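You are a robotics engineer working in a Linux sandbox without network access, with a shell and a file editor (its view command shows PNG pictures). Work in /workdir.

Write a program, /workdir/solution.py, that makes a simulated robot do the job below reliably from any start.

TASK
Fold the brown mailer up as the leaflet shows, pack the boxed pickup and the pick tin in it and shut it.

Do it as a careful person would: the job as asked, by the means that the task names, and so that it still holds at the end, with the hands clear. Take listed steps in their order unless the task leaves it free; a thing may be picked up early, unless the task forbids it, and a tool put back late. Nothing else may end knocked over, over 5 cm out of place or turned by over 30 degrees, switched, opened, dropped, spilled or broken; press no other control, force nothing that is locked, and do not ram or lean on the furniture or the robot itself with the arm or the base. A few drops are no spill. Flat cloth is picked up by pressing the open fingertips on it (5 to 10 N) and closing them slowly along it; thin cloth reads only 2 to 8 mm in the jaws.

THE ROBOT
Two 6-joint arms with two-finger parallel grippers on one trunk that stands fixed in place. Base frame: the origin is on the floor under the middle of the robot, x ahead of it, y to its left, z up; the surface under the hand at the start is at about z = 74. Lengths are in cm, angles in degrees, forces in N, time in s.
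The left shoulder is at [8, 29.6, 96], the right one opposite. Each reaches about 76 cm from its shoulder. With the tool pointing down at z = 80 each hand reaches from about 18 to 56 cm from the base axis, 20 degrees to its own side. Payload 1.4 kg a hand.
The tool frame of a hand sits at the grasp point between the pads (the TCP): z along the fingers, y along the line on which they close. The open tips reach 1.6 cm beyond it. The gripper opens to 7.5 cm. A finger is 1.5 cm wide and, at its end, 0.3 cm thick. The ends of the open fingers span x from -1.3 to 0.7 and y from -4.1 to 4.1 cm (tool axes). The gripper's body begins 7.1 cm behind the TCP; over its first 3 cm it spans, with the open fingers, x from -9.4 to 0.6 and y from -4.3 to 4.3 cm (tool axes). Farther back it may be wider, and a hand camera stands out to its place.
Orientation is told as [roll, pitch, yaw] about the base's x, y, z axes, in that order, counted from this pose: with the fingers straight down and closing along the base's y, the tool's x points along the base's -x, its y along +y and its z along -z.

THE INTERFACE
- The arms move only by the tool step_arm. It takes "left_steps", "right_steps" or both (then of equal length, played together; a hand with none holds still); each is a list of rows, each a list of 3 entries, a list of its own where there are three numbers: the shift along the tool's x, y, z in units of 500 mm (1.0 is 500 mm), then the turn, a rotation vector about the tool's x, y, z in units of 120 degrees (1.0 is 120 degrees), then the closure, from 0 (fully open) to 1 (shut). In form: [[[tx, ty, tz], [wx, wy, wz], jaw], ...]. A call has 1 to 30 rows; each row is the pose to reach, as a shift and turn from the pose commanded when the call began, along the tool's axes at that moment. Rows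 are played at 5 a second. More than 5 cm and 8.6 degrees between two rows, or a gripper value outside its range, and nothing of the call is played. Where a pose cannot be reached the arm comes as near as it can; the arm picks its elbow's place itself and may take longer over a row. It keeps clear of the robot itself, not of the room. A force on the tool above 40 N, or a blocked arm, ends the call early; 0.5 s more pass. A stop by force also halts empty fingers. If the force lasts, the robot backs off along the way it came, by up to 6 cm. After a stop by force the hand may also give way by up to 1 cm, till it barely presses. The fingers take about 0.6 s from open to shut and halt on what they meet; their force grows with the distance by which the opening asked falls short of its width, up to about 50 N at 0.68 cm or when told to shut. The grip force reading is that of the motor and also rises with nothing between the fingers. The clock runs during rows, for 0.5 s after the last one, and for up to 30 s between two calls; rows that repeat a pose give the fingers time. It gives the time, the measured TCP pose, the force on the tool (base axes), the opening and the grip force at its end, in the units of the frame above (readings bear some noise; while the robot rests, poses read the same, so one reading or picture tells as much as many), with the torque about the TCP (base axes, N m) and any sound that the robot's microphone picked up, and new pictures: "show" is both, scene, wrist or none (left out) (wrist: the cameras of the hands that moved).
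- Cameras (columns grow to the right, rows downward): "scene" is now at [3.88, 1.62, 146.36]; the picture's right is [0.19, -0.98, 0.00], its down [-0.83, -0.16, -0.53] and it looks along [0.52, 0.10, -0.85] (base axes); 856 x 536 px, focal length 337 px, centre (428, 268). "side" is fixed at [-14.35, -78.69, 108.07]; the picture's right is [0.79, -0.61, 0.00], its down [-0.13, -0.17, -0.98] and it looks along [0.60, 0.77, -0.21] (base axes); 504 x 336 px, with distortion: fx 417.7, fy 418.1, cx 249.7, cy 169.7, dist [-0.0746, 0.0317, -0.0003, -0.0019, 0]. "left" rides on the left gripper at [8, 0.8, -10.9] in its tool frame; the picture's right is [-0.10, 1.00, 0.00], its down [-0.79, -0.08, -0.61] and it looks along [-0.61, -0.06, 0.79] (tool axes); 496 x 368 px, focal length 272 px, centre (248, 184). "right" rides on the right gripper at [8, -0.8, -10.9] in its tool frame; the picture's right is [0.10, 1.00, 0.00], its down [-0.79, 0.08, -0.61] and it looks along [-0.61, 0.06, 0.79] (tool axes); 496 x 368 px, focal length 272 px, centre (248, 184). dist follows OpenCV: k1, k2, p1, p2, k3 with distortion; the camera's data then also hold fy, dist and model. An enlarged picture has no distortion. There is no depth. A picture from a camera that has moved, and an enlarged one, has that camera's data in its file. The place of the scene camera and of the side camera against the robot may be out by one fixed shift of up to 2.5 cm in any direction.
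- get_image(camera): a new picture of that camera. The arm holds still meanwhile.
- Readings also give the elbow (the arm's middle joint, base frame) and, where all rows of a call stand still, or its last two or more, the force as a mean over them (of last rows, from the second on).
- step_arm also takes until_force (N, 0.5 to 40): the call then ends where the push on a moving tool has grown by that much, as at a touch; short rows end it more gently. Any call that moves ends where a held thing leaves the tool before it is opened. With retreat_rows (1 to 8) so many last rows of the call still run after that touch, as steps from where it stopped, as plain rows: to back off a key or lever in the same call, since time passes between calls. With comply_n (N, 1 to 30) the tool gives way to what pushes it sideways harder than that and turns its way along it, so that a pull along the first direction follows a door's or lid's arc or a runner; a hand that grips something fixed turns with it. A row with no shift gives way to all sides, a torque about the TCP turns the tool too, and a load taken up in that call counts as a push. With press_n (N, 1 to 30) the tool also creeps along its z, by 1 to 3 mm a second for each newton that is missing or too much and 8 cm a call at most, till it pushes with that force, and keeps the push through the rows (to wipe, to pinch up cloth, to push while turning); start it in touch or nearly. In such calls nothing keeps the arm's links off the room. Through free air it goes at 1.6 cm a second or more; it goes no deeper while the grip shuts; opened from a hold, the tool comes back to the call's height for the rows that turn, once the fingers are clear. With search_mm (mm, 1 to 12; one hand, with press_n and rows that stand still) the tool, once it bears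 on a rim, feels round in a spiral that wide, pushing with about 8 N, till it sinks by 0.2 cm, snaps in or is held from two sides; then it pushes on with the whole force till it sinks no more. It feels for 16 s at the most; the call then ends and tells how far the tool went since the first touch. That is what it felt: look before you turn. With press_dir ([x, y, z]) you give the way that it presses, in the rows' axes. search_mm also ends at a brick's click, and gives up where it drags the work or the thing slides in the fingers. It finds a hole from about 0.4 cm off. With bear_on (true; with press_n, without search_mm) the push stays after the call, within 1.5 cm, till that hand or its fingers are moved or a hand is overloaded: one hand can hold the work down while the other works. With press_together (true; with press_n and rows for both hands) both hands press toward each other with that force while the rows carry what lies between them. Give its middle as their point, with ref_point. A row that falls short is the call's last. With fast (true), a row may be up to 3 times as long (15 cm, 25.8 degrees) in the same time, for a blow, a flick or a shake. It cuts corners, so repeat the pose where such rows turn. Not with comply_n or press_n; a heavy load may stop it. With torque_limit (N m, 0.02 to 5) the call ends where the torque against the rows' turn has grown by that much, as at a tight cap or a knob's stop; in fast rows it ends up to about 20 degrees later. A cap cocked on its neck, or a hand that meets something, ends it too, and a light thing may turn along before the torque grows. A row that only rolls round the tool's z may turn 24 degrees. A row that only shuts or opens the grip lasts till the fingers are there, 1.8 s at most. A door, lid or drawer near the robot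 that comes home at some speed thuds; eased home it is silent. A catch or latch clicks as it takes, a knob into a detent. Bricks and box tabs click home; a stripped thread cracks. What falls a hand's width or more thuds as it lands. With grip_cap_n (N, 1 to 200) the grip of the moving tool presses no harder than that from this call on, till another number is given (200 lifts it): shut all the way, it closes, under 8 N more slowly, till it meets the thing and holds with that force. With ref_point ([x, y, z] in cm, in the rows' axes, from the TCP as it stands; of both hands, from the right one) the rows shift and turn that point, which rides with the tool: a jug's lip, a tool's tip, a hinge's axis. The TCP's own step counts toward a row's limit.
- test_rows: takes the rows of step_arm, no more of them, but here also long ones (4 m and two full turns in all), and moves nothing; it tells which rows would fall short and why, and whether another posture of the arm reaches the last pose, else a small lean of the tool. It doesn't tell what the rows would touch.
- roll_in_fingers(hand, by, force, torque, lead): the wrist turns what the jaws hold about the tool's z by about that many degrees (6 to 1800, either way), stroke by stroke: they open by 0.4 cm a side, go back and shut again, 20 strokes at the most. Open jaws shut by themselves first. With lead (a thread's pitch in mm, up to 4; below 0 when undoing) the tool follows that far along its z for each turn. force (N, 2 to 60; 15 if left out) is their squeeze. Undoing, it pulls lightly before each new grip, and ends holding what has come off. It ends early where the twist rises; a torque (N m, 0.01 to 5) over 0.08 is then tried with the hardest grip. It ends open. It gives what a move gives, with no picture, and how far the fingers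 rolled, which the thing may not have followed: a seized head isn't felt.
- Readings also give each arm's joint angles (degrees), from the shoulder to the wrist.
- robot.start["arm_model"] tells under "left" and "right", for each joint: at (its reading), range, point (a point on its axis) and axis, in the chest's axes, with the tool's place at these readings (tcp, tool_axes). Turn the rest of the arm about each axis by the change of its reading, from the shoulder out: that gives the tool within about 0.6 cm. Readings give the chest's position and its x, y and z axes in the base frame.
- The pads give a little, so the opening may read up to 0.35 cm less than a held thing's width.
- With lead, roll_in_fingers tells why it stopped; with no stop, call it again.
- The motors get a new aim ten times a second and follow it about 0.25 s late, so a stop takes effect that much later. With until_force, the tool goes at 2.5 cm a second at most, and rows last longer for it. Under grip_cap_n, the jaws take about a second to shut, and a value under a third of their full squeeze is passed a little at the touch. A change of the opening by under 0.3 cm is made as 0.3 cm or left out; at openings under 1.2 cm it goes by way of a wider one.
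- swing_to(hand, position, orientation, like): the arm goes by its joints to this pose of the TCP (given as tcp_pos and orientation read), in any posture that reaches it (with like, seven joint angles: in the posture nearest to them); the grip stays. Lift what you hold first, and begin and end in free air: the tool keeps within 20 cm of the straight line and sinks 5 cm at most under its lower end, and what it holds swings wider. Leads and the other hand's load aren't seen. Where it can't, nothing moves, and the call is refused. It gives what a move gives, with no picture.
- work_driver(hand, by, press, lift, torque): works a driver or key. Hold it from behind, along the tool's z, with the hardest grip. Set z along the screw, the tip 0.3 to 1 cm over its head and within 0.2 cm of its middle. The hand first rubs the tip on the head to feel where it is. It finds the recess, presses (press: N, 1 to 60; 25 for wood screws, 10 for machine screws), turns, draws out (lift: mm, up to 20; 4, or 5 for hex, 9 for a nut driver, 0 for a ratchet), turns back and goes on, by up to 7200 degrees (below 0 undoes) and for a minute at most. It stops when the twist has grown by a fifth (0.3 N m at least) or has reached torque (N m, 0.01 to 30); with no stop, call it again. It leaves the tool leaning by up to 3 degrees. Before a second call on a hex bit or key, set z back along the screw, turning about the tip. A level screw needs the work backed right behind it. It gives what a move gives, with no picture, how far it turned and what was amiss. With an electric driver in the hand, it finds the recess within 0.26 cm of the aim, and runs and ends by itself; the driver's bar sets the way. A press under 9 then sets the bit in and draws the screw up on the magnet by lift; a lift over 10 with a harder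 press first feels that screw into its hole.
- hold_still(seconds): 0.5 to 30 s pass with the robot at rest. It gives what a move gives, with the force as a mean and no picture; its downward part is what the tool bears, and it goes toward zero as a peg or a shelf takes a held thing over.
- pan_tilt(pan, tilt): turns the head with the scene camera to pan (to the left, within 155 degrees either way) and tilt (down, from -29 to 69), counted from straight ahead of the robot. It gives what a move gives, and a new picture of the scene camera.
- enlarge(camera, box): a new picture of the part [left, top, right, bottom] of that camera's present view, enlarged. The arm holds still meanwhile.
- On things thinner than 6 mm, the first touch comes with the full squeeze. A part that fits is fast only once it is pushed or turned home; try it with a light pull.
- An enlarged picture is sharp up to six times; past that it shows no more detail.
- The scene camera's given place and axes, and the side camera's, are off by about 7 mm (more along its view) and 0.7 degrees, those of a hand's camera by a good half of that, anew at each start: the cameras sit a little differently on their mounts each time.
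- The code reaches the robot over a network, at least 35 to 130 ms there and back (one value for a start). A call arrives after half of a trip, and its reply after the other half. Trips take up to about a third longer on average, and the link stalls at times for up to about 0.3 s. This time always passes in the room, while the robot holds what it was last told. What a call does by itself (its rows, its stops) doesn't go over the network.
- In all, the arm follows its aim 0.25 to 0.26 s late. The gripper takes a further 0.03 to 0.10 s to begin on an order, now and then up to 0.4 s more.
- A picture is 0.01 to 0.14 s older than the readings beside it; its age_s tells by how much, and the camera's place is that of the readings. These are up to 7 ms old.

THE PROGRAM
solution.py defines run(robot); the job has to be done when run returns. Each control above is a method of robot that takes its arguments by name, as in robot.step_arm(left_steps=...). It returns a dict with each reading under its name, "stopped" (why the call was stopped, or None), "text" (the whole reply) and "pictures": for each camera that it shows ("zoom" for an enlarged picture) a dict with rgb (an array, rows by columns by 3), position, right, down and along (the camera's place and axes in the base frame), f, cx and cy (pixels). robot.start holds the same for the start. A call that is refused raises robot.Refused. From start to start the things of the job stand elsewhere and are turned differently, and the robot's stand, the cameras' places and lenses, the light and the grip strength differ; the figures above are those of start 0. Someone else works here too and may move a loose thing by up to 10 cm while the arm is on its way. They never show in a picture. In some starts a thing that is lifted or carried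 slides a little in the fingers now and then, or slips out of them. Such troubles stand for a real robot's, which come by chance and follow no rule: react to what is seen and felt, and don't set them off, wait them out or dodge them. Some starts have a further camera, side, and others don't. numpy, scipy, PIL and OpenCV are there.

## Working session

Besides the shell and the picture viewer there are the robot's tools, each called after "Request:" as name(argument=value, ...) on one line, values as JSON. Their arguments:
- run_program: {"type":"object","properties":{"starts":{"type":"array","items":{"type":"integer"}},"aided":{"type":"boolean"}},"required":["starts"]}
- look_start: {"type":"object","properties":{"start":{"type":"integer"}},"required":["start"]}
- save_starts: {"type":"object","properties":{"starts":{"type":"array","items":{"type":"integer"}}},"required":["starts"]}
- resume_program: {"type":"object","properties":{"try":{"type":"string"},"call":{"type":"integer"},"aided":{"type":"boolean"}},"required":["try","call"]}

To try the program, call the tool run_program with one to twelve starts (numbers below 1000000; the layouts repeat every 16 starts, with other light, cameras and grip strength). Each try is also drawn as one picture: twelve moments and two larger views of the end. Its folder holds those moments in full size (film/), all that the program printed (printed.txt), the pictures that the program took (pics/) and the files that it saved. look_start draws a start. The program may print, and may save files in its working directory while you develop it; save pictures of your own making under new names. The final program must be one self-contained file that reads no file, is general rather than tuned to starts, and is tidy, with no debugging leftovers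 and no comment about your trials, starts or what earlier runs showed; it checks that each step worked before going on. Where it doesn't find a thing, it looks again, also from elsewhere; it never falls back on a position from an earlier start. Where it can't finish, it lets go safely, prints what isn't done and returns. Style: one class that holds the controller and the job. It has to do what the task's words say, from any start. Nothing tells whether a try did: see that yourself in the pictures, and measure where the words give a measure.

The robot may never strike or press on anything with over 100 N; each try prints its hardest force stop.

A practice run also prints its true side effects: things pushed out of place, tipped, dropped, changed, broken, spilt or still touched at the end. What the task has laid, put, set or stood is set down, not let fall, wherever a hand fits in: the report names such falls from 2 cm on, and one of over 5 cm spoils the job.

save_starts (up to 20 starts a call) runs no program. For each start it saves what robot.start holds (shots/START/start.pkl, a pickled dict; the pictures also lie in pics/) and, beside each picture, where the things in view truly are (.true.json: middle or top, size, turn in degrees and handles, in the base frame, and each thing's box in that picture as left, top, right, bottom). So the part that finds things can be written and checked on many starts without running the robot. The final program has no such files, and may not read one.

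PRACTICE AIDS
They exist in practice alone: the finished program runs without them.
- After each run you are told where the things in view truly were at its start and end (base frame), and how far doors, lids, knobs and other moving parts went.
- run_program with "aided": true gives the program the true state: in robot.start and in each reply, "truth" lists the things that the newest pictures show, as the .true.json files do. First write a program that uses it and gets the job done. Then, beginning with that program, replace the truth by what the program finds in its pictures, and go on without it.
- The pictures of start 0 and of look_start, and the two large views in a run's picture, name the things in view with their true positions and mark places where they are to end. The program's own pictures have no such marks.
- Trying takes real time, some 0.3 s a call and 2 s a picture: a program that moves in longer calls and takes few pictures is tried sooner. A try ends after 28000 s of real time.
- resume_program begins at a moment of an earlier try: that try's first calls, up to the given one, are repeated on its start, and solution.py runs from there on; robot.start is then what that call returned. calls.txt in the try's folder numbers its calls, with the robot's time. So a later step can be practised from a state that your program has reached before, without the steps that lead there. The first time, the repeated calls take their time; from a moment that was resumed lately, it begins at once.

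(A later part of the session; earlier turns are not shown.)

```bash
cd /workdir; cat src/20_fit.py src/25_find.py src/27_look.py
```

```text
    # ------------------------------------------------------------------ seeing

    def view_of(self, picture, hand=None):
        """A picture with its camera as told; hand names the arm that carries the camera."""
        logs = np.log(cv2.GaussianBlur(picture['rgb'].astype(np.float32) + 6, (0, 0), 0.7))
        told = vec(*picture['position']), np.stack([picture[k] for k in ('right', 'down', 'along')], 1)
        view = {'rgb': picture['rgb'], 'logs': logs, 'f': picture['f'], 'centre': vec(picture['cx'], picture['cy']),
                'told': told, 'hand': hand, 'read': hand and self.read_pose(hand)}
        view['eye'], view['axes'] = self.camera_of(view, self.state)
        return view

    @staticmethod
    def camera_of(view, state):
        eye, axes = view['told']
        if view['hand'] is None:
            return eye + state[SCENE][:3], turn(state[SCENE][3:]) @ axes
        errors, (position, tool_axes) = state[ARM[view['hand']]], view['read']
        true_position, true_axes = true_pose(view['hand'], position, tool_axes, errors)
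        return (true_position + true_axes @ ((eye - position) @ tool_axes + errors[18:21]),
                true_axes @ turn(errors[21:24]) @ tool_axes.T @ axes)

    def wrist_view(self, hand):
        return self.view_of(self.call('get_image', camera=NAME[hand])['pictures'][NAME[hand]], hand)

    def scene_view(self, points=None):
        """The scene camera's picture, enlarged round points if there are any."""
        if points is None:
            self.scene = self.call('get_image', camera='scene')['pictures']['scene']
            return self.view_of(self.scene)
        pixels = project(self.view_of(self.scene), points)
        size = vec(*self.scene['rgb'].shape[1::-1])
        half = size / 2 * np.clip((np.ptp(pixels, axis=0) / size).max() * 1.15, 1 / 6, 1)
        middle = np.clip((pixels.min(0) + pixels.max(0)) / 2, half, size - half)
        box = [int(v) for v in np.r_[middle - half, middle + half]]
        return self.view_of(self.call('enlarge', camera='scene', box=box)['pictures']['zoom'])

    def corners(self):
        return np.vstack(self.outlines(self.state[BLANK]))

    @staticmethod
    def visible_edges(view, shape):
        """The edge points that a view should show: panel, point, pixel, outward normal in the picture,
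        and whether more card lies beyond them."""
        turns, shifts = shape[0][EDGE_OWNER], shape[1][EDGE_OWNER]
        points = np.einsum('nij,nj->ni', turns, EDGE_POINT) + shifts
        outward, faces = np.einsum('nij,nj->ni', turns, EDGE_NORMAL), turns[:, :, 2]
        distance = np.linalg.norm(points - view['eye'], axis=1)
        sight = unit(points - view['eye'])
        across = unit(np.cross(sight, np.cross(faces, outward)))
        across *= np.sign((across * outward).sum(1))[:, None]
        points = points + faces * np.sign((across * faces).sum(1))[:, None] * CARD / 2
        pixels = project(view, points)
        normals = unit(project(view, points + 0.01 * across) - pixels)
        along = unit(project(view, points + 0.01 * np.cross(faces, outward)) - pixels)
        normals = unit(normals - along * (normals * along).sum(1)[:, None])
        inside, _ = panel_hits(shape, view['eye'], points - 0.45 * across)
        beyond, reach = panel_hits(shape, view['eye'], points + 0.3 * across)
        behind = (reach - 1) * distance
        parallel = np.abs((shape[0][beyond, :, 2] * faces).sum(1)) > 0.9
        hidden = (beyond >= 0) & ((behind < -0.6) | (parallel & (behind < 1.0)))
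        size = view['rgb'].shape[1::-1]
        keep = ((inside == EDGE_OWNER) & ~hidden & ((pixels > 2) & (pixels < vec(*size) - 2)).all(1)
                & ((points - view['eye']) @ view['axes'][:, 2] > 3))
        return EDGE_OWNER[keep], points[keep], pixels[keep], normals[keep], beyond[keep] >= 0

    @staticmethod
    def edge_strength(view, pixels, normals, on_card, reach):
        """How much the picture looks like a card's edge at offsets along each normal."""
        offsets = np.arange(-reach - 4, reach + 4.1, 0.5)
        strip = sample(view['logs'], pixels[:, None] + offsets[None, :, None] * normals[:, None])
        blue, brown, light = strip[..., 2], strip[..., 0] - strip[..., 2], strip[..., 0]
        lit = (light[:, :-16] > 4.25) & (light[:, 16:] > 4.25)
        on_table = np.where(brown[:, :-16] - brown[:, 16:] > 0.22, blue[:, 10:-6] - blue[:, 6:-10], 0)
        shaded = np.where(np.minimum(brown[:, :-16], brown[:, 16:]) > 0.45, np.abs(light[:, 10:-6] - light[:, 6:-10]), 0)
        return offsets[8:-8], np.nan_to_num(np.where(on_card[:, None], shaded, on_table) * lit)

    def edge_equations(self, view, blank, reach):
        """For each edge point found: its miss in pixels, and the miss's derivatives by the camera's
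        shift and turn and by the blank's numbers. Also which points were to be seen and found."""
        shape = shape_of(blank)
        owners, points, pixels, normals, on_card = self.visible_edges(view, shape)
        if not len(owners):
            return np.zeros(0), np.zeros((0, 6 + len(blank))), on_card, on_card
        offsets, strength = self.edge_strength(view, pixels, normals, on_card, reach)
        best = (strength * np.exp(-0.5 * (offsets / reach) ** 2)).argmax(1)
        rows, peak = np.arange(len(best)), np.clip(best, 1, len(offsets) - 2)
        before, top, after = strength[rows, peak - 1], strength[rows, peak], strength[rows, peak + 1]
        found = (best == peak) & (top > np.where(on_card, 0.07, 0.1))
        miss = offsets[peak] + 0.25 * np.clip((before - after) / np.minimum(before - 2 * top + after, -1e-6), -2, 2)
        local = (points - view['eye']) @ view['axes']
        slope = np.c_[normals, -(normals * local[:, :2]).sum(1) / local[:, 2]] * view['f'] / local[:, 2:] @ view['axes'].T
        hinges = np.einsum('nij,nj->ni', shape[0], CREASE) + shape[1]
        axes = np.einsum('nij,nj->ni', shape[0], CREASE_AXIS)
        axes[0] = UP
        by_angle = (np.cross(points[:, None] - hinges, slope[:, None]) * axes).sum(2) * CARRIED_BY[owners]
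        by_camera = np.c_[-slope, -np.radians(np.cross(points - view['eye'], slope))]
        return miss[found], np.c_[by_camera, slope[:, :2], np.radians(by_angle)][found], on_card, found

    def fit(self, view, reaches=(12, 8, 5, 3, 3)):
        """Fit the blank's edges to a view and, if they match, update the whole estimate by it.
        Returns the share of the edges against the table that matched."""
        eye, axes = self.camera_of(view, self.state)
        blank = self.state[BLANK].copy()
        link = np.zeros((6 + len(blank), len(self.state)))
        link[6:, BLANK] = np.eye(len(blank))
        for i in range(len(self.state))[ARM.get(view['hand'], SCENE)]:
            nudged = self.camera_of(view, self.state + 0.01 * (np.arange(len(self.state)) == i))
            link[:6, i] = np.r_[nudged[0] - eye, turn_of(nudged[1] @ axes.T)] / 0.01
        play = np.r_[[0.12] * 3, [0.25] * 3] if view['hand'] else np.full(6, 0.02)
        prior = link @ self.doubt @ link.T + np.diag(np.r_[play, np.full(len(blank), 0.02)] ** 2)
        prior_weight, change = np.linalg.inv(prior), np.zeros(len(prior))
        for reach in reaches:
            view['eye'], view['axes'] = eye + change[:3], turn(change[3:6]) @ axes
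            miss, slopes, on_card, found = self.edge_equations(view, blank + change[6:], reach)
            noise = max(reach / 6, 0.6) * np.where(on_card[found], 2.5, 1)
            step = np.zeros_like(change)
            for _ in range(4):
                weights = 0.15 / (noise ** 2 + (miss - slopes @ step) ** 2)
                weight = prior_weight + slopes.T @ (weights[:, None] * slopes)
                step = np.linalg.solve(weight, slopes.T @ (weights * miss) - prior_weight @ change)
            change += step
        view['eye'], view['axes'] = eye + change[:3], turn(change[3:6]) @ axes
        matched = (~on_card[found] & (np.abs(miss - slopes @ step) < 1.5)).sum()
        share = matched / max((~on_card).sum(), 1)
        view['surprise'] = change @ prior_weight @ change
        if matched < 30 or share < 0.2 or view['surprise'] > 90:
            view['eye'], view['axes'] = eye, axes
            return 0.0
        gain = self.doubt @ link.T @ prior_weight
        self.state += gain @ change
        self.doubt -= gain @ (prior - np.linalg.inv(weight)) @ gain.T
        return share

    def loosen(self, entries, spreads):
        """Forget what was known of these entries of the estimate, beyond their values."""
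        self.doubt[entries, :] = self.doubt[:, entries] = 0
        self.doubt[entries, entries] = np.square(spreads)

    def fit_fingertips(self, view):
        """Learn a camera's mount from where its open fingertips lie in a view."""
        hand, entries = view['hand'], np.arange(len(self.state))[ARM[view['hand']]][18:]
        position, axes = view['read']
        eye, camera = (view['told'][0] - position) @ axes, axes.T @ view['told'][1]
        tips = vec([0.5, -self.width(hand) / 2 - 0.15, 1.63], [0.5, self.width(hand) / 2 + 0.15, 1.63])

        def expected(mount):
            return project(dict(view, eye=eye + mount[:3], axes=turn(mount[3:]) @ camera), tips).ravel()

        seen = []
        for u, v in expected(np.zeros(6)).reshape(2, 2).astype(int):
            patch = view['rgb'][v - 28:v + 28, u - 28:u + 28].max(2).astype(np.float32)
            patch = cv2.resize(patch, None, fx=4, fy=4, interpolation=cv2.INTER_CUBIC)
            dark, light = np.percentile(patch, [3, 70])
            labels = cv2.connectedComponents((patch < 0.6 * dark + 0.4 * light).astype(np.uint8))[1]
            rows, columns = np.where(labels == np.bincount(labels[-1][labels[-1] > 0], minlength=2).argmax())
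            if light < 100 or not len(rows) or rows.min() < 4 or np.ptp(columns[rows < rows.min() + 8]) > 32:
                return False
            seen += [(columns[rows < rows.min() + 8].mean() + 0.5) / 4 + u - 28, rows.min() / 4 + v - 28]
        miss = seen - expected(self.state[entries])
        link = np.zeros((4, len(self.state)))
        link[:, entries] = np.stack([expected(self.state[entries] + step) - expected(self.state[entries])
                                     for step in 0.01 * np.eye(6)], 1) / 0.01
        weight = np.linalg.inv(link @ self.doubt @ link.T + 0.7 ** 2 * np.eye(4))
        if miss @ weight @ miss > 25:
            return False
        gain = self.doubt @ link.T @ weight
        self.state += gain @ miss
        self.doubt -= gain @ link @ self.doubt
        return True

    # ------------------------------------------------------------------ finding

    @staticmethod
    def colours(view):
        """Masks of a view by colour, which is counted from the table's: table, card and each hand's item."""
        near = sample(view['logs'], project(view, MAP[50:130:2, 50:250:2])).reshape(-1, 3)
        near = near[np.isfinite(near[:, 2])] if np.isfinite(near[:, 2]).sum() > 20 else view['logs'].reshape(-1, 3)
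        low, high = np.percentile(near[:, 2], [70, 90])
        red, green, blue = np.moveaxis(view['logs'] - np.median(near[(near[:, 2] >= low) & (near[:, 2] <= high)], 0), 2, 0)
        return {'table': (np.abs(red - blue) < 0.16) & (green > -0.6),
                'card': (red - blue > np.interp(green, (-2.4, -1.4, -0.7), (1.2, 0.55, 0.22))) & (red - green < 0.3 + 0.3 * (red - blue)),
                'black': (green < -1.6) & (red - green < 0.05),
                RIGHT: red - green > 0.35 + 0.35 * np.maximum(red - blue, 0.4), LEFT: (red - green < -0.2) & (green < -0.4)}

    @staticmethod
    def on_map(view, mask):
        return np.nan_to_num(sample(mask.astype(np.float32), project(view, MAP)))

    @staticmethod
    def outlines(blank):
        return [outline @ axes.T + shift for outline, axes, shift in zip(OUTLINE, *shape_of(blank))]

    def silhouette(self, view, blank):
        """The cells of the map that the mailer hides from a camera."""
        return filled([cells_of(unproject(view, project(view, points), 0)) for points in self.outlines(blank)])

    def find_mailer(self, view, twists, reach):
        """The place, within reach of the present one, where the mailer's silhouette suits a view
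        best, and how well (1 at the most)."""
        colours = self.colours(view)
        seen = self.on_map(view, colours['card']) - self.on_map(view, colours['table'])
        margin, best = int(reach / CELL), (-np.inf, None)
        seen = np.pad(seen, margin)
        for twist in twists:
            blank = self.state[BLANK].copy()
            blank[2] += twist
            away = distance_to(self.silhouette(view, blank))
            inside, around = (away < 0) & (away > -4), (away > 0) & (away < 3)
            scores = cv2.matchTemplate(seen, (inside / inside.sum() - around / around.sum()).astype(np.float32) / 2, cv2.TM_CCORR)
            shift = (vec(*np.unravel_index(scores.argmax(), scores.shape)) - margin) * CELL
            if scores.max() > best[0]:
                best = scores.max(), vec(*blank[:2] + shift, wrap(blank[2]))
        return best[1], best[0]

    def map_table(self, view):
        """Learn how far each cell lies inside the table's edge and from whatever stands on the table."""
        colours = self.colours(view)
        arms = np.zeros(view['rgb'].shape[:2], np.uint8)
        for hand in NAME:
            position, axes = self.read_pose(hand)
            elbow = vec(*self.reading[NAME[hand] + '_elbow'])
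            for point in (*np.linspace(shoulder(hand), elbow, 8), *np.linspace(elbow, position - axes @ WRIST_TO_TCP, 8)):
                depth = max((point - view['eye']) @ view['axes'][:, 2], 10)
                cv2.circle(arms, project(view, point).astype(int).tolist(), int(8 * view['f'] / depth), 1, -1)
        bare = distance_to(self.on_map(view, colours['table'] & (arms == 0)) > 0.5) < -0.6
        table = filled([np.vstack([part for part in patches(bare) if len(part) * CELL ** 2 > 150])])
        self.support = 0.6 - distance_to(table)
        drawn = ((self.on_map(view, colours['card']) > 0.5) & (self.support > 3)
                 & (distance_to(self.silhouette(view, self.state[BLANK])) > 3))
        drawings = [part for part in patches(drawn) if len(part) * CELL ** 2 > 15]
        self.clearing = distance_to(filled(drawings)) - 3.5

    @staticmethod
    def item_corners(item, place):
        """The points that bound an item's coloured part when it lies at place = (x, y, yaw, height)."""
        if item.length:
            points = [(x * item.length / 2, y * item.width / 2, z) for x in (1, -1) for y in (1, -1) for z in (0, item.height)]
        else:
            points = [(0.46 * item.width * cos(a), 0.46 * item.width * sin(a), item.height) for a in range(0, 360, 15)]
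        return points @ turn([0, 0, place[2]]).T + (place[0], place[1], TABLE + place[3])

    def find_item(self, hand, view, height=0.0):
        """Where a hand's item lies in a view, as (x, y, yaw); None if it isn't seen whole."""
        item, colours = ITEM[hand], self.colours(view)
        mask = cv2.morphologyEx((colours[hand] | colours['black'] & (hand == LEFT)).astype(np.uint8), cv2.MORPH_CLOSE, np.ones((5, 5)))
        directions = np.stack([cos(np.arange(0, 360, 10)), sin(np.arange(0, 360, 10))])
        for pixels in [part for part in patches(mask) if colours[hand][tuple(part.astype(int).T[::-1])].mean() > 0.3][:3]:
            middle = unproject(view, pixels.mean(0), height + 0.7 * item.height)
            scale = np.linalg.norm(middle - view['eye']) / view['f']

            def misses(place):
                expected = project(view, self.item_corners(item, (*place, height)))
                beyond = ((expected @ directions).max(0) - (pixels @ directions).max(0) - 0.5) * scale
                return beyond - np.clip(np.median(beyond), -0.1, 2 * scale)

            best = min((least_squares(misses, (*middle[:2], yaw), x_scale=(1, 1, 10), loss='soft_l1', f_scale=0.1)
                        for yaw in (0, 60, 120)), key=lambda result: result.cost)
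            self.dbg = best.fun
            if np.abs(best.fun).mean() < 0.4:
                return best.x
        return None

    def expect(self, angles, spread=8):
        """Take these creases to have come to these angles, more or less."""
        entries = [BLANK.start + 2 + INDEX[panel] for panel in angles]
        self.state[entries] = list(angles.values())
        self.loosen(entries, [spread] * len(entries))
        self.unsure |= set(angles)

    def mailer_view(self):
        corners = self.corners()
        return self.scene_view(np.vstack([corners - (4, 4, 0), corners + (4, 4, 0)]))

    def glance(self):
        """Check in mid step that the mailer lies where it lay, and note how it has crept."""
        view = self.mailer_view()
        before, score = self.find_mailer(view, [0], 2)
        found, best = self.find_mailer(view, range(-30, 31, 5), 12)
        if best > score + 0.06:
            raise Upset('the mailer has moved')
        self.loosen(PLACE, (0.5, 0.5, 1.5))
        self.fit(view)

    def follow_mailer(self):
        """Find the mailer's place anew; returns the view that showed it."""
        view = self.mailer_view()
        self.state[PLACE], _ = self.find_mailer(view, range(-30, 31, 3), 14)
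        self.loosen(PLACE, (0.7, 0.7, 2))
        self.fit(view)
        return view

    def raised(self, hand, panel, angle):
        """How far a flap that a hand has just pried stays up."""
        self.expect({panel: angle})
        self.find_angles([self.wrist_view(hand), self.mailer_view()], [panel])
        return self.angle(panel)

    def study(self, view):
        """Add to a view what likeness() needs: at half size, the area that each pixel counts for the
        card (or against it, where the table shows); and the picture's slopes."""
        colours = self.colours(view)
        pixels = np.stack(np.mgrid[1:view['rgb'].shape[0]:2, 1:view['rgb'].shape[1]:2][::-1], -1)
        cells = cells_of(unproject(view, pixels, 0))
        plain = np.nan_to_num(np.minimum(sample(self.support, cells), sample(self.clearing, cells))) > 0
        area = (2 * np.linalg.norm(self.frame()[0] - view['eye']) / view['f']) ** 2
        view['card'] = area * (1.0 * (colours['card'][1::2, 1::2] & plain) - colours['table'][1::2, 1::2])
        slopes = [cv2.Sobel(view['logs'][..., c], cv2.CV_32F, 1 - along, along) / 8 for c in (0, 2) for along in (0, 1)]
        known = cv2.blur((colours['card'] | colours['table']).astype(np.float32), (9, 9)) > 0.6
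        view['slopes'] = np.where(known[..., None], np.stack(slopes, -1), np.nan).astype(np.float32)
        return view

    def likeness(self, views, blank):
        """How well a shape of the mailer explains the views, by its silhouette and its edges."""
        total, shape, outlines = 0.0, shape_of(blank), self.outlines(blank)
        offsets = np.arange(-3, 3.1)
        for view in views:
            total += K[0] * view['card'][filled([project(view, points) / 2 for points in outlines], view['card'].shape)].sum()
            _, _, pixels, normals, _ = self.visible_edges(view, shape)
            if len(pixels):
                slopes = sample(view['slopes'], pixels[:, None] + offsets[:, None] * normals[:, None]).reshape(len(pixels), -1, 2, 2)
                across = np.linalg.norm((slopes * normals[:, None, None]).sum(3), axis=2)
                total += K[1] * np.nansum((np.minimum(across / K[2], 1) * (1 - (offsets / 5) ** 2)).max(1) - K[3])
        return total

    def find_angles(self, views, panels):
        """Try angles for these panels, and places for the whole; keep the likeliest and fit them closely."""
        views = [self.study(view) for view in views]
        blank, expected = self.state[BLANK].copy(), self.state[BLANK].copy()
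        loose = sorted(2 + INDEX[panel] for panel in panels)

        def improve(entries, options):
            trials = np.tile(blank, (len(options) + 1, 1))
            trials[1:, entries] = options
            blank[:] = max(trials, key=lambda trial: self.likeness(views, trial) - K[4] * np.sqrt(np.abs(trial - expected)[3:] + 4).sum())

        for side in NAME:
            entries = [2 + INDEX[part, side] for part in ('outer', 'top', 'inner')]
            if entries[0] in loose:
                improve(entries, [(outer, fold / 3, fold * 2 / 3) for outer in range(0, 91, 15) for fold in range(0, 160, 20)])
        for i in loose:
            improve([i], np.arange(-6, 115, 6)[:, None])
        for step in (3, 1.5):
            for i in (0, 1, 2, *loose):
                improve([i], blank[i] + vec(-2, -1, 1, 2)[:, None] * step * (0.1, 0.1, 0.3, 1)[min(i, 3)])
        self.state[BLANK] = blank
        self.loosen(BLANK.start + np.array(loose, int), [3] * len(loose))
        self.shares = [self.fit(view) for view in views]

    def look(self):
        """Park the hands and measure the mailer's place and all its creases."""
        self.park()
        view = self.mailer_view()
        self.state[PLACE], _ = self.find_mailer(view, range(-30, 31, 3), 14)
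        self.loosen(PLACE, (0.7, 0.7, 2))
        if self.angle('back') > 5:
            self.unsure |= {'front', 'back', 'lid'}
        self.find_angles([view, *(self.wrist_view(hand) for hand in NAME)], self.unsure)
        self.unsure = set()
```

```bash
cd /workdir; cat src/30_setup.py src/40_fold.py
```

```text
    # ------------------------------------------------------------------ getting ready

    def move_away(self, goals):
        """Raise the hands, then take them to these waypoints."""
        paths = {}
        for hand, goal in goals.items():
            position, axes = true_pose(hand, *self.read_pose(hand), self.state[ARM[hand]])
            tip = position + axes @ TIP
            paths[hand] = [Way(vec(tip[0], tip[1], max(tip[2], TABLE + 13)), axes, self.gap[hand], 4.5), goal]
        try:
            self.move(paths, grip_cap_n=200)
        except Upset:
            self.move({hand: [goal] for hand, goal in goals.items()})

    def stand_back(self):
        """Take the hands out of the scene camera's view of the table."""
        self.move_away({hand: Way(vec(32, -46 * hand, TABLE + 28), SQUARE @ grip(hand, 70, 30, 0), OPEN, 4.5) for hand in NAME})

    def park(self, *hands):
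        """Take the hands to the mailer's sides, where their cameras see it."""
        origin = self.frame()[0]
        self.move_away({hand: Way(vec(np.clip(origin[0] - 3, 30, 40), origin[1] - 27 * hand, TABLE + 15),
                                  SQUARE @ grip(hand, 168, 10, 0), OPEN, 4.5) for hand in hands or NAME})

    def survey(self):
        """Find the flat blank, the table's edges and what stands on the table."""
        self.stand_back()
        for pan in (0, 30, -30):
            self.scene = self.call('pan_tilt', pan=pan, tilt=62)['pictures']['scene']
            view = self.view_of(self.scene)
            self.state[BLANK][:3] = 38, 0, 0
            self.state[BLANK][:3], score = self.find_mailer(view, range(0, 360, 5), 36)
            self.loosen(PLACE, (5, 5, 10))
            if score > 0.35 and self.fit(self.scene_view(self.corners()), WIDE):
                self.map_table(self.view_of(self.scene))
                return
        raise Unfinished('the mailer was not found')

    def calibrate(self):
        """Look at the flat blank from many poses, to learn how the hands are off."""
        middle = vec(*np.clip(self.state[BLANK][:2], (34, -7), (40, 7)), TABLE)
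        for (ahead, aside, height), *orientation in SIGHTS:
            self.move({hand: [Way(middle + (ahead, -aside * hand, height), SQUARE @ grip(hand, *orientation), OPEN, 4.5)]
                       for hand in NAME})
            for hand in NAME:
                view = self.wrist_view(hand)
                self.fit_fingertips(view)
                self.fit(view, WIDE)

    def plan(self):
        """Choose the leading hand and two places for the mailer: a near one to raise the back wall,
        and a farther one for the rest. The table has to bear the fingertips, and the hands need room."""
        def lack(field, need, place, points):
            spots = vec(*place[:2], 0) + np.pad(points, ((0, 0), (0, 1))) @ SQUARE.T
            return max(0, need - np.nan_to_num(sample(field, cells_of(spots)[None]), nan=-9).min())

        def cost(option):
            hand, near, far = option
            lacks = (lack(self.support, 1.6, near, [(5 * hand, -8), (18.5 * hand, 0), (-22.5 * hand, 0)]),
                     lack(self.support, 2, far, [(25, 0), (-25, 0), (9, -6), (-9, -6)]),
                     lack(self.clearing, 1.5, near, [(x, 29.7) for x in (-7, 0, 7)] + [(14, 21), (-14, 21)]),
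                     lack(self.clearing, 0, near, [(x * hand, 28) for x in range(10, 36, 5)]),
                     lack(self.clearing, 0, far, [(x, min(abs(x) + 2, 20)) for x in range(-35, 36, 5)]))
            return 10 * sum(lacks) + abs(near[0] - 32.5) + 0.5 * far[0] + 0.3 * abs(near[1]) + 0.5 * (hand == LEFT)

        return min(((hand, vec(x, y, -90), vec(far, y, -90)) for hand in NAME for x in np.arange(28.5, 39, 0.5)
                    for y in range(-12, 13, 2) for far in (38, 40) if far >= x), key=cost)

    def bring_to(self, goal):
        """Slide the mailer until it lies at goal = (x, y, yaw), if it isn't about there."""
        def arrived():
            miss = goal - self.state[BLANK][:3]
            return abs(miss[0]) < 1.2 and abs(miss[1]) < 2 and abs(wrap(miss[2])) < 4

        self.achieve('the mailer is not in reach', arrived, self.slide_blank, goal, tries=10)

    def stroke(self, goal):
        """Where one stroke toward goal leaves the blank, and the fingertips' tracks and axes for it.
        The farther apart they press, the better the blank turns; but the table has to bear them."""
        origin, frame = self.frame()
        yaw = self.state[BLANK][2]
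        wanted = wrap(goal[2] - yaw)
        sense = 1 if wanted > 0 else -1
        askew = (sense * (yaw + 90) + 62) % 90 - 62
        twist = sense * min(abs(wanted), 52 - askew)
        middles = origin + frame @ MIDDLE, vec(*goal[:2], TABLE) + turn([0, 0, goal[2]]) @ MIDDLE
        across = np.round(frame.T @ turn([0, 0, sense * askew]) @ (0, 1, 0))
        shares = np.linspace(0, 1, int(max(np.linalg.norm(middles[1] - middles[0]), abs(twist) / 4) / 2) + 3)
        for spread in (15, 13, 11, 8):
            tracks = {hand: [self.on_card(hand, middles[0] + (middles[1] - middles[0]) * share - turn([0, 0, yaw + twist * share])
                                          @ (hand * spread * across + abs(across[0]) * MIDDLE)) for share in shares] for hand in NAME}
            if all(room(hand, [way.point], way.axes) > 8 and sample(self.support, cells_of([[way.point]])) > 1
                   for hand, track in tracks.items() for way in track):
                break
        return np.r_[(middles[1] - turn([0, 0, yaw + twist]) @ MIDDLE)[:2], wrap(yaw + twist)], tracks

    @staticmethod
    def on_card(hand, spot):
        """A waypoint with the shut fingers pressed on flat card, leaning clear of the other hand."""
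        axes = SQUARE @ grip(hand, 180, 36, np.interp(spot[0], (32, 54), (0, -25)))
        return Way(spot + UP * (CARD + clearance(axes, 0) - 0.25), axes, 0, 2, -7 * UP)

    def slide_blank(self, goal):
        """One stroke toward goal = (x, y, yaw), with a fingertip of each hand pressed on the card."""
        stop, tracks = self.stroke(goal)
        self.move({hand: [track[0]._replace(point=track[0].point + UP * height, speed=speed, force=-force * UP)
                          for height, speed, force in ((10, 4.5, 0), (1.5, 3, 0), (0, 0.7, 0), (0, 0.7, 7))] for hand, track in tracks.items()})
        self.glance()
        paths = {hand: [after._replace(force=after.force + 4 * unit(after.point - before.point)) for before, after in zip(track, track[1:])]
                 for hand, track in tracks.items()}
        self.state[PLACE] = stop
        for _ in range(4):
            self.move(paths)
            self.follow_mailer()
            miss = np.r_[(stop - self.state[PLACE])[:2], wrap(stop[2] - self.state[PLACE][2])]
            self.dbg2.append(miss.round(1))
            if (np.abs(miss) < (0.6, 0.6, 1.5)).all() or abs(miss[2]) > 15 or abs(wrap(stop[2] - goal[2])) > 1:
                break
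            for hand, (*_, end) in paths.items():
                more = vec(*miss[:2], 0) + np.cross(UP * np.radians(miss[2]), end.point - self.frame()[0])
                paths[hand] = [end._replace(point=end.point + np.clip(more, -2, 2), speed=1)]
        self.move({hand: self.lift_off(hand, 10) for hand in NAME})

    # ------------------------------------------------------------------ folding

    def angle(self, panel):
        return self.state[BLANK][2 + INDEX[panel]]

    def place_of(self, panel, angles=()):
        """A panel's rotation and shift in the mailer's frame, with some creases set anew."""
        blank = np.r_[0, 0, 0, self.state[BLANK][3:]]
        for name, value in dict(angles).items():
            blank[2 + INDEX[name]] = value
        turns, shifts = shape_of(blank)
        return turns[INDEX[panel]], shifts[INDEX[panel]] - TABLE * UP

    def hold_down(self, hand, spot, axes, gap=0.0, force=16, height=11):
        touch = vec(*spot, CARD + clearance(axes, gap) - 0.2)
        self.go(hand, self.at((*spot, height), axes, gap, 4.5), self.at(touch + 1.5 * UP, axes, gap),
                self.at(touch, axes, gap, 0.7), self.at(touch, axes, gap, 0.5, -force * UP))
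        self.glance()

    def lift_off(self, hand, height=11):
        point, axes = self.tip(hand)
        return [self.at(point + UP * 1.5, axes, self.gap[hand], 1), self.at((*point[:2], max(height, point[2] + 2)), axes, self.gap[hand])]

    def by_flap(self, flap, reach, height, side, speed, inward=0, down=0):
        """A waypoint for the shut fingers' leading corner, reach outward of a flap's crease."""
        crease, outward, lean = flap
        axes = lean(side)
        return self.at(crease + (reach + 0.3) * outward + (height + clearance(axes, 0)) * UP, axes, 0, speed,
                       -inward * outward - down * UP)

    def pry_up(self, hand, flap, length, force=9, last=40):
        """Push on a flat flap's edge and raise it by friction, so that its crease sets a little."""
        self.go(hand, self.by_flap(flap, length + 0.7, 1.5, -5, 3), self.by_flap(flap, length + 0.7, -0.1, -5, 0.5, 0, 11),
                self.by_flap(flap, length - 0.4, -0.1, -5, 0.7, force, 11), self.by_flap(flap, length - 0.4, -0.1, -5, 0.25, force, 3))
        path = [self.by_flap(flap, (length - 0.4) * cos(angle), (length - 0.4) * sin(angle), -5, 0.4,
                             force * cos(angle), force * sin(angle) - 3) for angle in np.linspace(0, last, 5)[1:]]
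        self.go(hand, *path, *path[-1:] * 3)
        self.go(hand, self.by_flap(flap, length + 1.5, length * sin(last), 10, 1))

    def riding(self, panel, point, axes, angles):
        """The pose in the mailer's frame of something that is fixed to a panel, told in flat coordinates."""
        turned, shift = self.place_of(panel, angles)
        return turned @ point + shift, turned @ axes

    def behind_lid(self, hand, angle, tilt=0, aside=7, speed=1.5, radius=6.2):
        """A waypoint for the shut fingers behind the lid, with the back wall at angle and the floor
        tilted up about the front crease. The lid's own crease gives a little."""
        lean = angle + tilt
        axes = grip(hand, 90, np.interp(lean, (0, 30, 90, 140), (10, 7, 2, -5)), np.interp(lean, (45, 75, 110, 140), (78, 65, 45, 35)))
        lid = angle + min(8, 0.3 * lean)
        point = vec(hand * aside, 11.28 + 6.9 * cos(angle) + radius * cos(lid) + 0.4 * sin(lid),
                    6.9 * sin(angle) + radius * sin(lid) - 0.4 * cos(lid))
        point = turn([tilt, 0, 0]) @ point + (0, -5.64, CARD / 2)
        return self.at(point, axes, 0, speed)

    def roll_up(self, flap, length, first, last, push=3):
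        """Waypoints that raise a flap's lifted edge by friction and then push on its face."""
        crease, outward, lean = flap
        path = []
        for angle in np.linspace(first, last, 14):
            axes = lean(np.interp(angle, (25, 80), (8, 30)))
            along = cos(angle) * outward + sin(angle) * UP
            onward = cos(angle) * UP - sin(angle) * outward
            by_edge = length * along + min(1.6, length * sin(angle) - 0.5) * axes[:, 2] + 0.7 * axes[:, 1] * np.sign(axes[:, 1] @ outward)
            by_face = (length - 1.3) * along - 0.5 * onward
            point = by_edge + (by_face - by_edge) * np.interp(angle, (60, 90), (0, 1))
            force = 2.5 * onward - np.interp(angle, (10, 70), (push, 0)) * along
            path.append(self.at(crease + point + CARD / 2 * UP, axes, 0, 0.8, force))
        return path

    def behind_ear(self, hand, wall, angle, radius=3.9, speed=1.0, push=2.0):
        """A waypoint for the shut fingers low on the outer face of a standing wall's ear."""
        toward = 1 if wall == 'front' else -1
        along, onward = vec(hand * cos(angle), toward * sin(angle), 0), vec(-hand * sin(angle), toward * cos(angle), 0)
        lean = 90 - self.angle(wall)
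        point = vec(9 * hand, -toward * (5.64 + 2 * sin(lean)), 2.1 + radius * sin(angle) * sin(lean)) + radius * along - 0.6 * onward
        if wall == 'back':
            axes = grip(hand, 90, np.interp(angle, (20, 75, 130), (5, 28, 42)), np.interp(angle, (75, 130), (60, 50)))
        else:
            axes = grip(hand, 180, 40, np.interp(angle, (30, 110), (-18, 0)))
        return self.at(point, axes, 0, speed, push * onward)

    def rolling(self, hand, outer, fold, radius, lean, gap, speed=1.0):
        """A waypoint with the inner fingertip on a side's inner wall, when the outer wall stands
        at outer and the inner wall is folded by fold."""
        def toward(angle):
            return vec(cos(angle), sin(angle))

        inner = (vec(9.33, CARD / 2) + 6.9 * toward(outer) + 0.69 * toward(outer + fold / 2)
                 + radius * toward(outer + fold) + 0.25 * toward(outer + fold - 90))
        middle = inner + gap / 2 * toward(-lean)
        return self.at((hand * middle[0], -0.5, middle[1]), grip(hand, 90, np.interp(outer, (15, 75), (15, 28)), lean), gap, speed)

    def square_wall(self, hand, wall, upright=90):
        """Take a leaning wall by its ear and stand it up."""
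        ear, toward = (wall + ' ear', hand), 1 if wall == 'back' else -1

        def on_ear(angle, gap, above=0.0, speed=1.0):
            point, _ = self.riding(ear, vec(12 * hand, 9.8 * toward, 0), np.eye(3), {wall: angle, ear: 88})
            axes = grip(hand, 90, angle - 40 if wall == 'back' else 20, 0)
            return self.at(point + above * UP, axes, gap, speed)

        first = self.angle(wall)
        self.go(hand, on_ear(first, 3.5, 7, 4), on_ear(first, 3.5, 0, 1.5))
        self.go(hand, on_ear(first, 0), on_ear(first, 0), grip_cap_n=12)
        self.go(hand, *[on_ear(angle, 0, 0, 0.6) for angle in np.linspace(first, upright, 4)[1:]])
        self.go(hand, on_ear(upright, 3.5), on_ear(upright, 3.5), on_ear(upright - 8, 3.5, 7, 2))
        self.expect({wall: upright - 9})

    def astride(self, hand, height, gap, force=0, speed=0.6, back=49):
        """A waypoint with the fingers on both faces of a side and the palm over its top."""
        point = (hand * (9.5 - max(gap, 1) / 2), np.interp(back, (28, 49), (0, 3.3)), height)
        return self.at(point, grip(hand, 90, back, 0), gap, speed, -force * UP)

    def press_tabs(self, hand):
        """With a light pinch on a rolled side, press on its top with the palm, which clicks the tabs home."""
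        self.go(hand, *[self.astride(hand, 3.3, 0)] * 2, grip_cap_n=4)
        for height, gap, force in ((2.7, 0, 8), (2.5, 0, 14), (2.4, 0, 20), (2.4, 1.3, 20)):
            self.go(hand, *[self.astride(hand, height, gap, force)] * 2)
        self.go(hand, self.astride(hand, 3.0, 1.3, 0, 1.5))

    def reaching(self, hand, points, fin, back, side):
        """The least backward lean, from back on, at which a hand reaches these points of the mailer's frame."""
        origin, frame = self.frame()
        points = [origin + frame @ point for point in points]
        return next((lean for lean in range(back, 50, 3) if room(hand, points, frame @ grip(hand, fin, lean, side)) > 12), 50)

    def get_under_lid(self, hand):
        """Pry a wing up a little and slide the fingers under it."""
        back = self.reaching(-hand, [vec(0.5 * hand, 18.5, z) for z in (0, 8)], 90, 25, 15)
        self.hold_down(-hand, (0.5 * hand, 18.5), grip(-hand, 90, back, 15), height=8)
        back = self.reaching(hand, [vec(13 * hand, 18.7, z) for z in (0, 6)], 90, 18, -5)
        flap = (vec(8.2 * hand, 18.7, 0), vec(hand, 0, 0), lambda side: grip(hand, 90, back, side))
        self.go(hand, self.by_flap(flap, 7, 6, 0, 4.5))
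        for _ in range(3):
            self.pry_up(hand, flap, 5.85)
            if self.raised(hand, ('wing', hand), 12) > 6:
                break
        self.go(hand, self.by_flap(flap, 7, 1.5, 40, 2), self.by_flap(flap, 6.8, 0.1, 40, 0.7),
                self.by_flap(flap, 4.4, 0.1, 52, 0.7), self.by_flap(flap, 4.7, 0.1, 55, 0.7))
        self.go(-hand, *self.lift_off(-hand, 5))

    def raise_back(self, hand):
        """Tilt the floor against the held front wall, so that that crease sets too; then sweep the
        back wall over in two goes, for the holding hand has to get out of the lid's way."""
        self.get_under_lid(hand)
        self.expect({'back': 6})
        self.hold_down(-hand, (5 * hand, -8), grip(-hand, 180, 30, 15), height=5)
        tilting = [self.behind_lid(hand, min(10, tilt / 2), tilt, 9) for tilt in (8, 15, 22, 30, 38, 45)]
        self.go(hand, self.behind_lid(hand, 2, 5, 12.3, 1), self.behind_lid(hand, 3, 6, 9, 1), *tilting)
        self.wait(8)
        self.go(hand, *tilting[-2::-1])
        self.go(-hand, *self.lift_off(-hand, 7))
        self.expect({'front': 20, 'back': 10, 'lid': 3})
        self.hold_down(-hand, (4 * hand, -2), grip(-hand, 180, 28, -14), height=7)
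        self.go(hand, *[self.behind_lid(hand, angle, 0, 9) for angle in range(15, 101, 10)])
        self.wait(4)
        self.go(hand, *[self.behind_lid(hand, angle, 0, 9) for angle in (90, 75, 60, 48)])
        self.go(-hand, *self.lift_off(-hand, 7))
        self.expect({'back': 52})
        self.hold_down(-hand, (-18.5 * hand, 0), grip(-hand, 180, 38, 0), OPEN, 22, 7)
        sweep = [self.behind_lid(hand, angle, 0, np.interp(angle, (55, 100), (9, 6))) for angle in range(55, 146, 10)]
        self.go(hand, *sweep)
        self.wait(10)
        self.go(hand, *sweep[-2:1:-1], self.behind_lid(hand, 72, aside=17))
        self.move({each: self.lift_off(each) for each in NAME})
        self.expect({'back': 82, 'lid': 0})

    def raise_front(self, hand):
        self.hold_down(-hand, (-1.5 * hand, 2), grip(-hand, 180, 38, -4), 0, 18)
        flap = (vec(2 * hand, -5.64, 0), vec(0, -1, 0), lambda side: grip(hand, 180, 33, -side))
        path = self.roll_up(flap, 6.81, self.angle('front') + 3, 143)
        self.go(hand, self.by_flap(flap, 7.5, 9, 5, 4.5), self.by_flap(flap, 7.5, 1.0, 5, 1.5), *path)
        self.wait(10)
        self.go(hand, *path[-2:4:-1])
        for each in (hand, -hand):
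            self.go(each, *self.lift_off(each))
        self.expect({'front': 82})

    def fold_ears(self, hand):
        self.hold_down(-hand, (-4 * hand, -1), grip(-hand, 180, 20, 0), 0, 20, 13)
        for wall in ('back', 'front'):
            ear = (wall + ' ear', hand)
            if self.angle(ear) > EAR_IN:
                continue
            outside = self.behind_ear(hand, wall, -22, 7, 3, 0)
            self.go(hand, outside._replace(point=outside.point + (0, -3 * hand, 9), speed=4.5), outside,
                    self.behind_ear(hand, wall, -25, push=0), *[self.behind_ear(hand, wall, angle) for angle in range(5, 156, 15)])
            self.wait(6)
            back = [self.behind_ear(hand, wall, angle, push=0) for angle in (140, 120, 100, 80, 65)]
            self.go(hand, *back, back[-1]._replace(point=back[-1].point + (0, -7 * hand, 5), speed=3))
            self.expect({ear: 88})
        for each in (hand, -hand):
            self.go(each, *self.lift_off(each, 13))

    def fold_side(self, hand):
        """Go under a side's end, stand its outer wall up, roll the inner wall over the ears and lock it."""
        first = not self.side_locked(-hand)
        self.hold_down(-hand, (-4.3 * hand if first else -3 * hand, 0), grip(-hand, 90, 30, 12 if first else 4), 0, 20, 13)
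        for wall in ('front', 'back'):
            if self.angle(wall) < 82:
                self.square_wall(hand, wall)
        flap = (vec(16.3 * hand, 0, 0), vec(hand, 0, 0), lambda side: grip(hand, 90, 15, side))
        self.go(hand, self.by_flap(flap, 8, 9, 0, 4.5))
        for _ in range(3):
            self.pry_up(hand, flap, 7.28, 9, 52)
            if self.raised(hand, ('inner', hand), 14) > 6:
                break
        self.go(hand, self.by_flap(flap, 8.5, 1.5, 40, 2), self.by_flap(flap, 8.2, 0.1, 40, 0.7), self.by_flap(flap, 5.5, 0.1, 48, 0.7),
                *[self.rolling(hand, *stage) for stage in ROLL[:12]], grip_cap_n=20)
        self.go(-hand, *self.lift_off(-hand, 6), self.at((-9 * hand, -2, 14), grip(-hand, 130, 30, 10)))
        self.go(hand, *[self.rolling(hand, *stage) for stage in ROLL[12:]])
        self.go(hand, *[self.astride(hand, height, gap, back=28) for height, gap in
                        ((2.6, 3.6), (1.9, 3.2), (1.8, 2.4), (1.8, 1.7), (1.8, 1.0), (1.8, 0)) for _ in range(2)])
        self.go(hand, self.astride(hand, 2.5, 1.8, back=28), self.astride(hand, 3.3, 1.6))
        self.expect({(part, hand): 90 for part in ('outer', 'top', 'inner')})
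        if first:
            self.go(hand, *[self.astride(hand, 3.3, 0)] * 2, grip_cap_n=12)
            for wall in ('front', 'back'):
                self.square_wall(-hand, wall, 93)
        self.press_tabs(hand)
        self.go(hand, *[self.astride(hand, height, 1, 0, speed)._replace(gap=3) for height, speed in ((3.3, 1.5), (11, 2))])
        self.expect({'front': 90, 'back': 90})

    def side_locked(self, hand):
        return self.angle(('outer', hand)) > 80 and self.angle(('top', hand)) + self.angle(('inner', hand)) > 165
```

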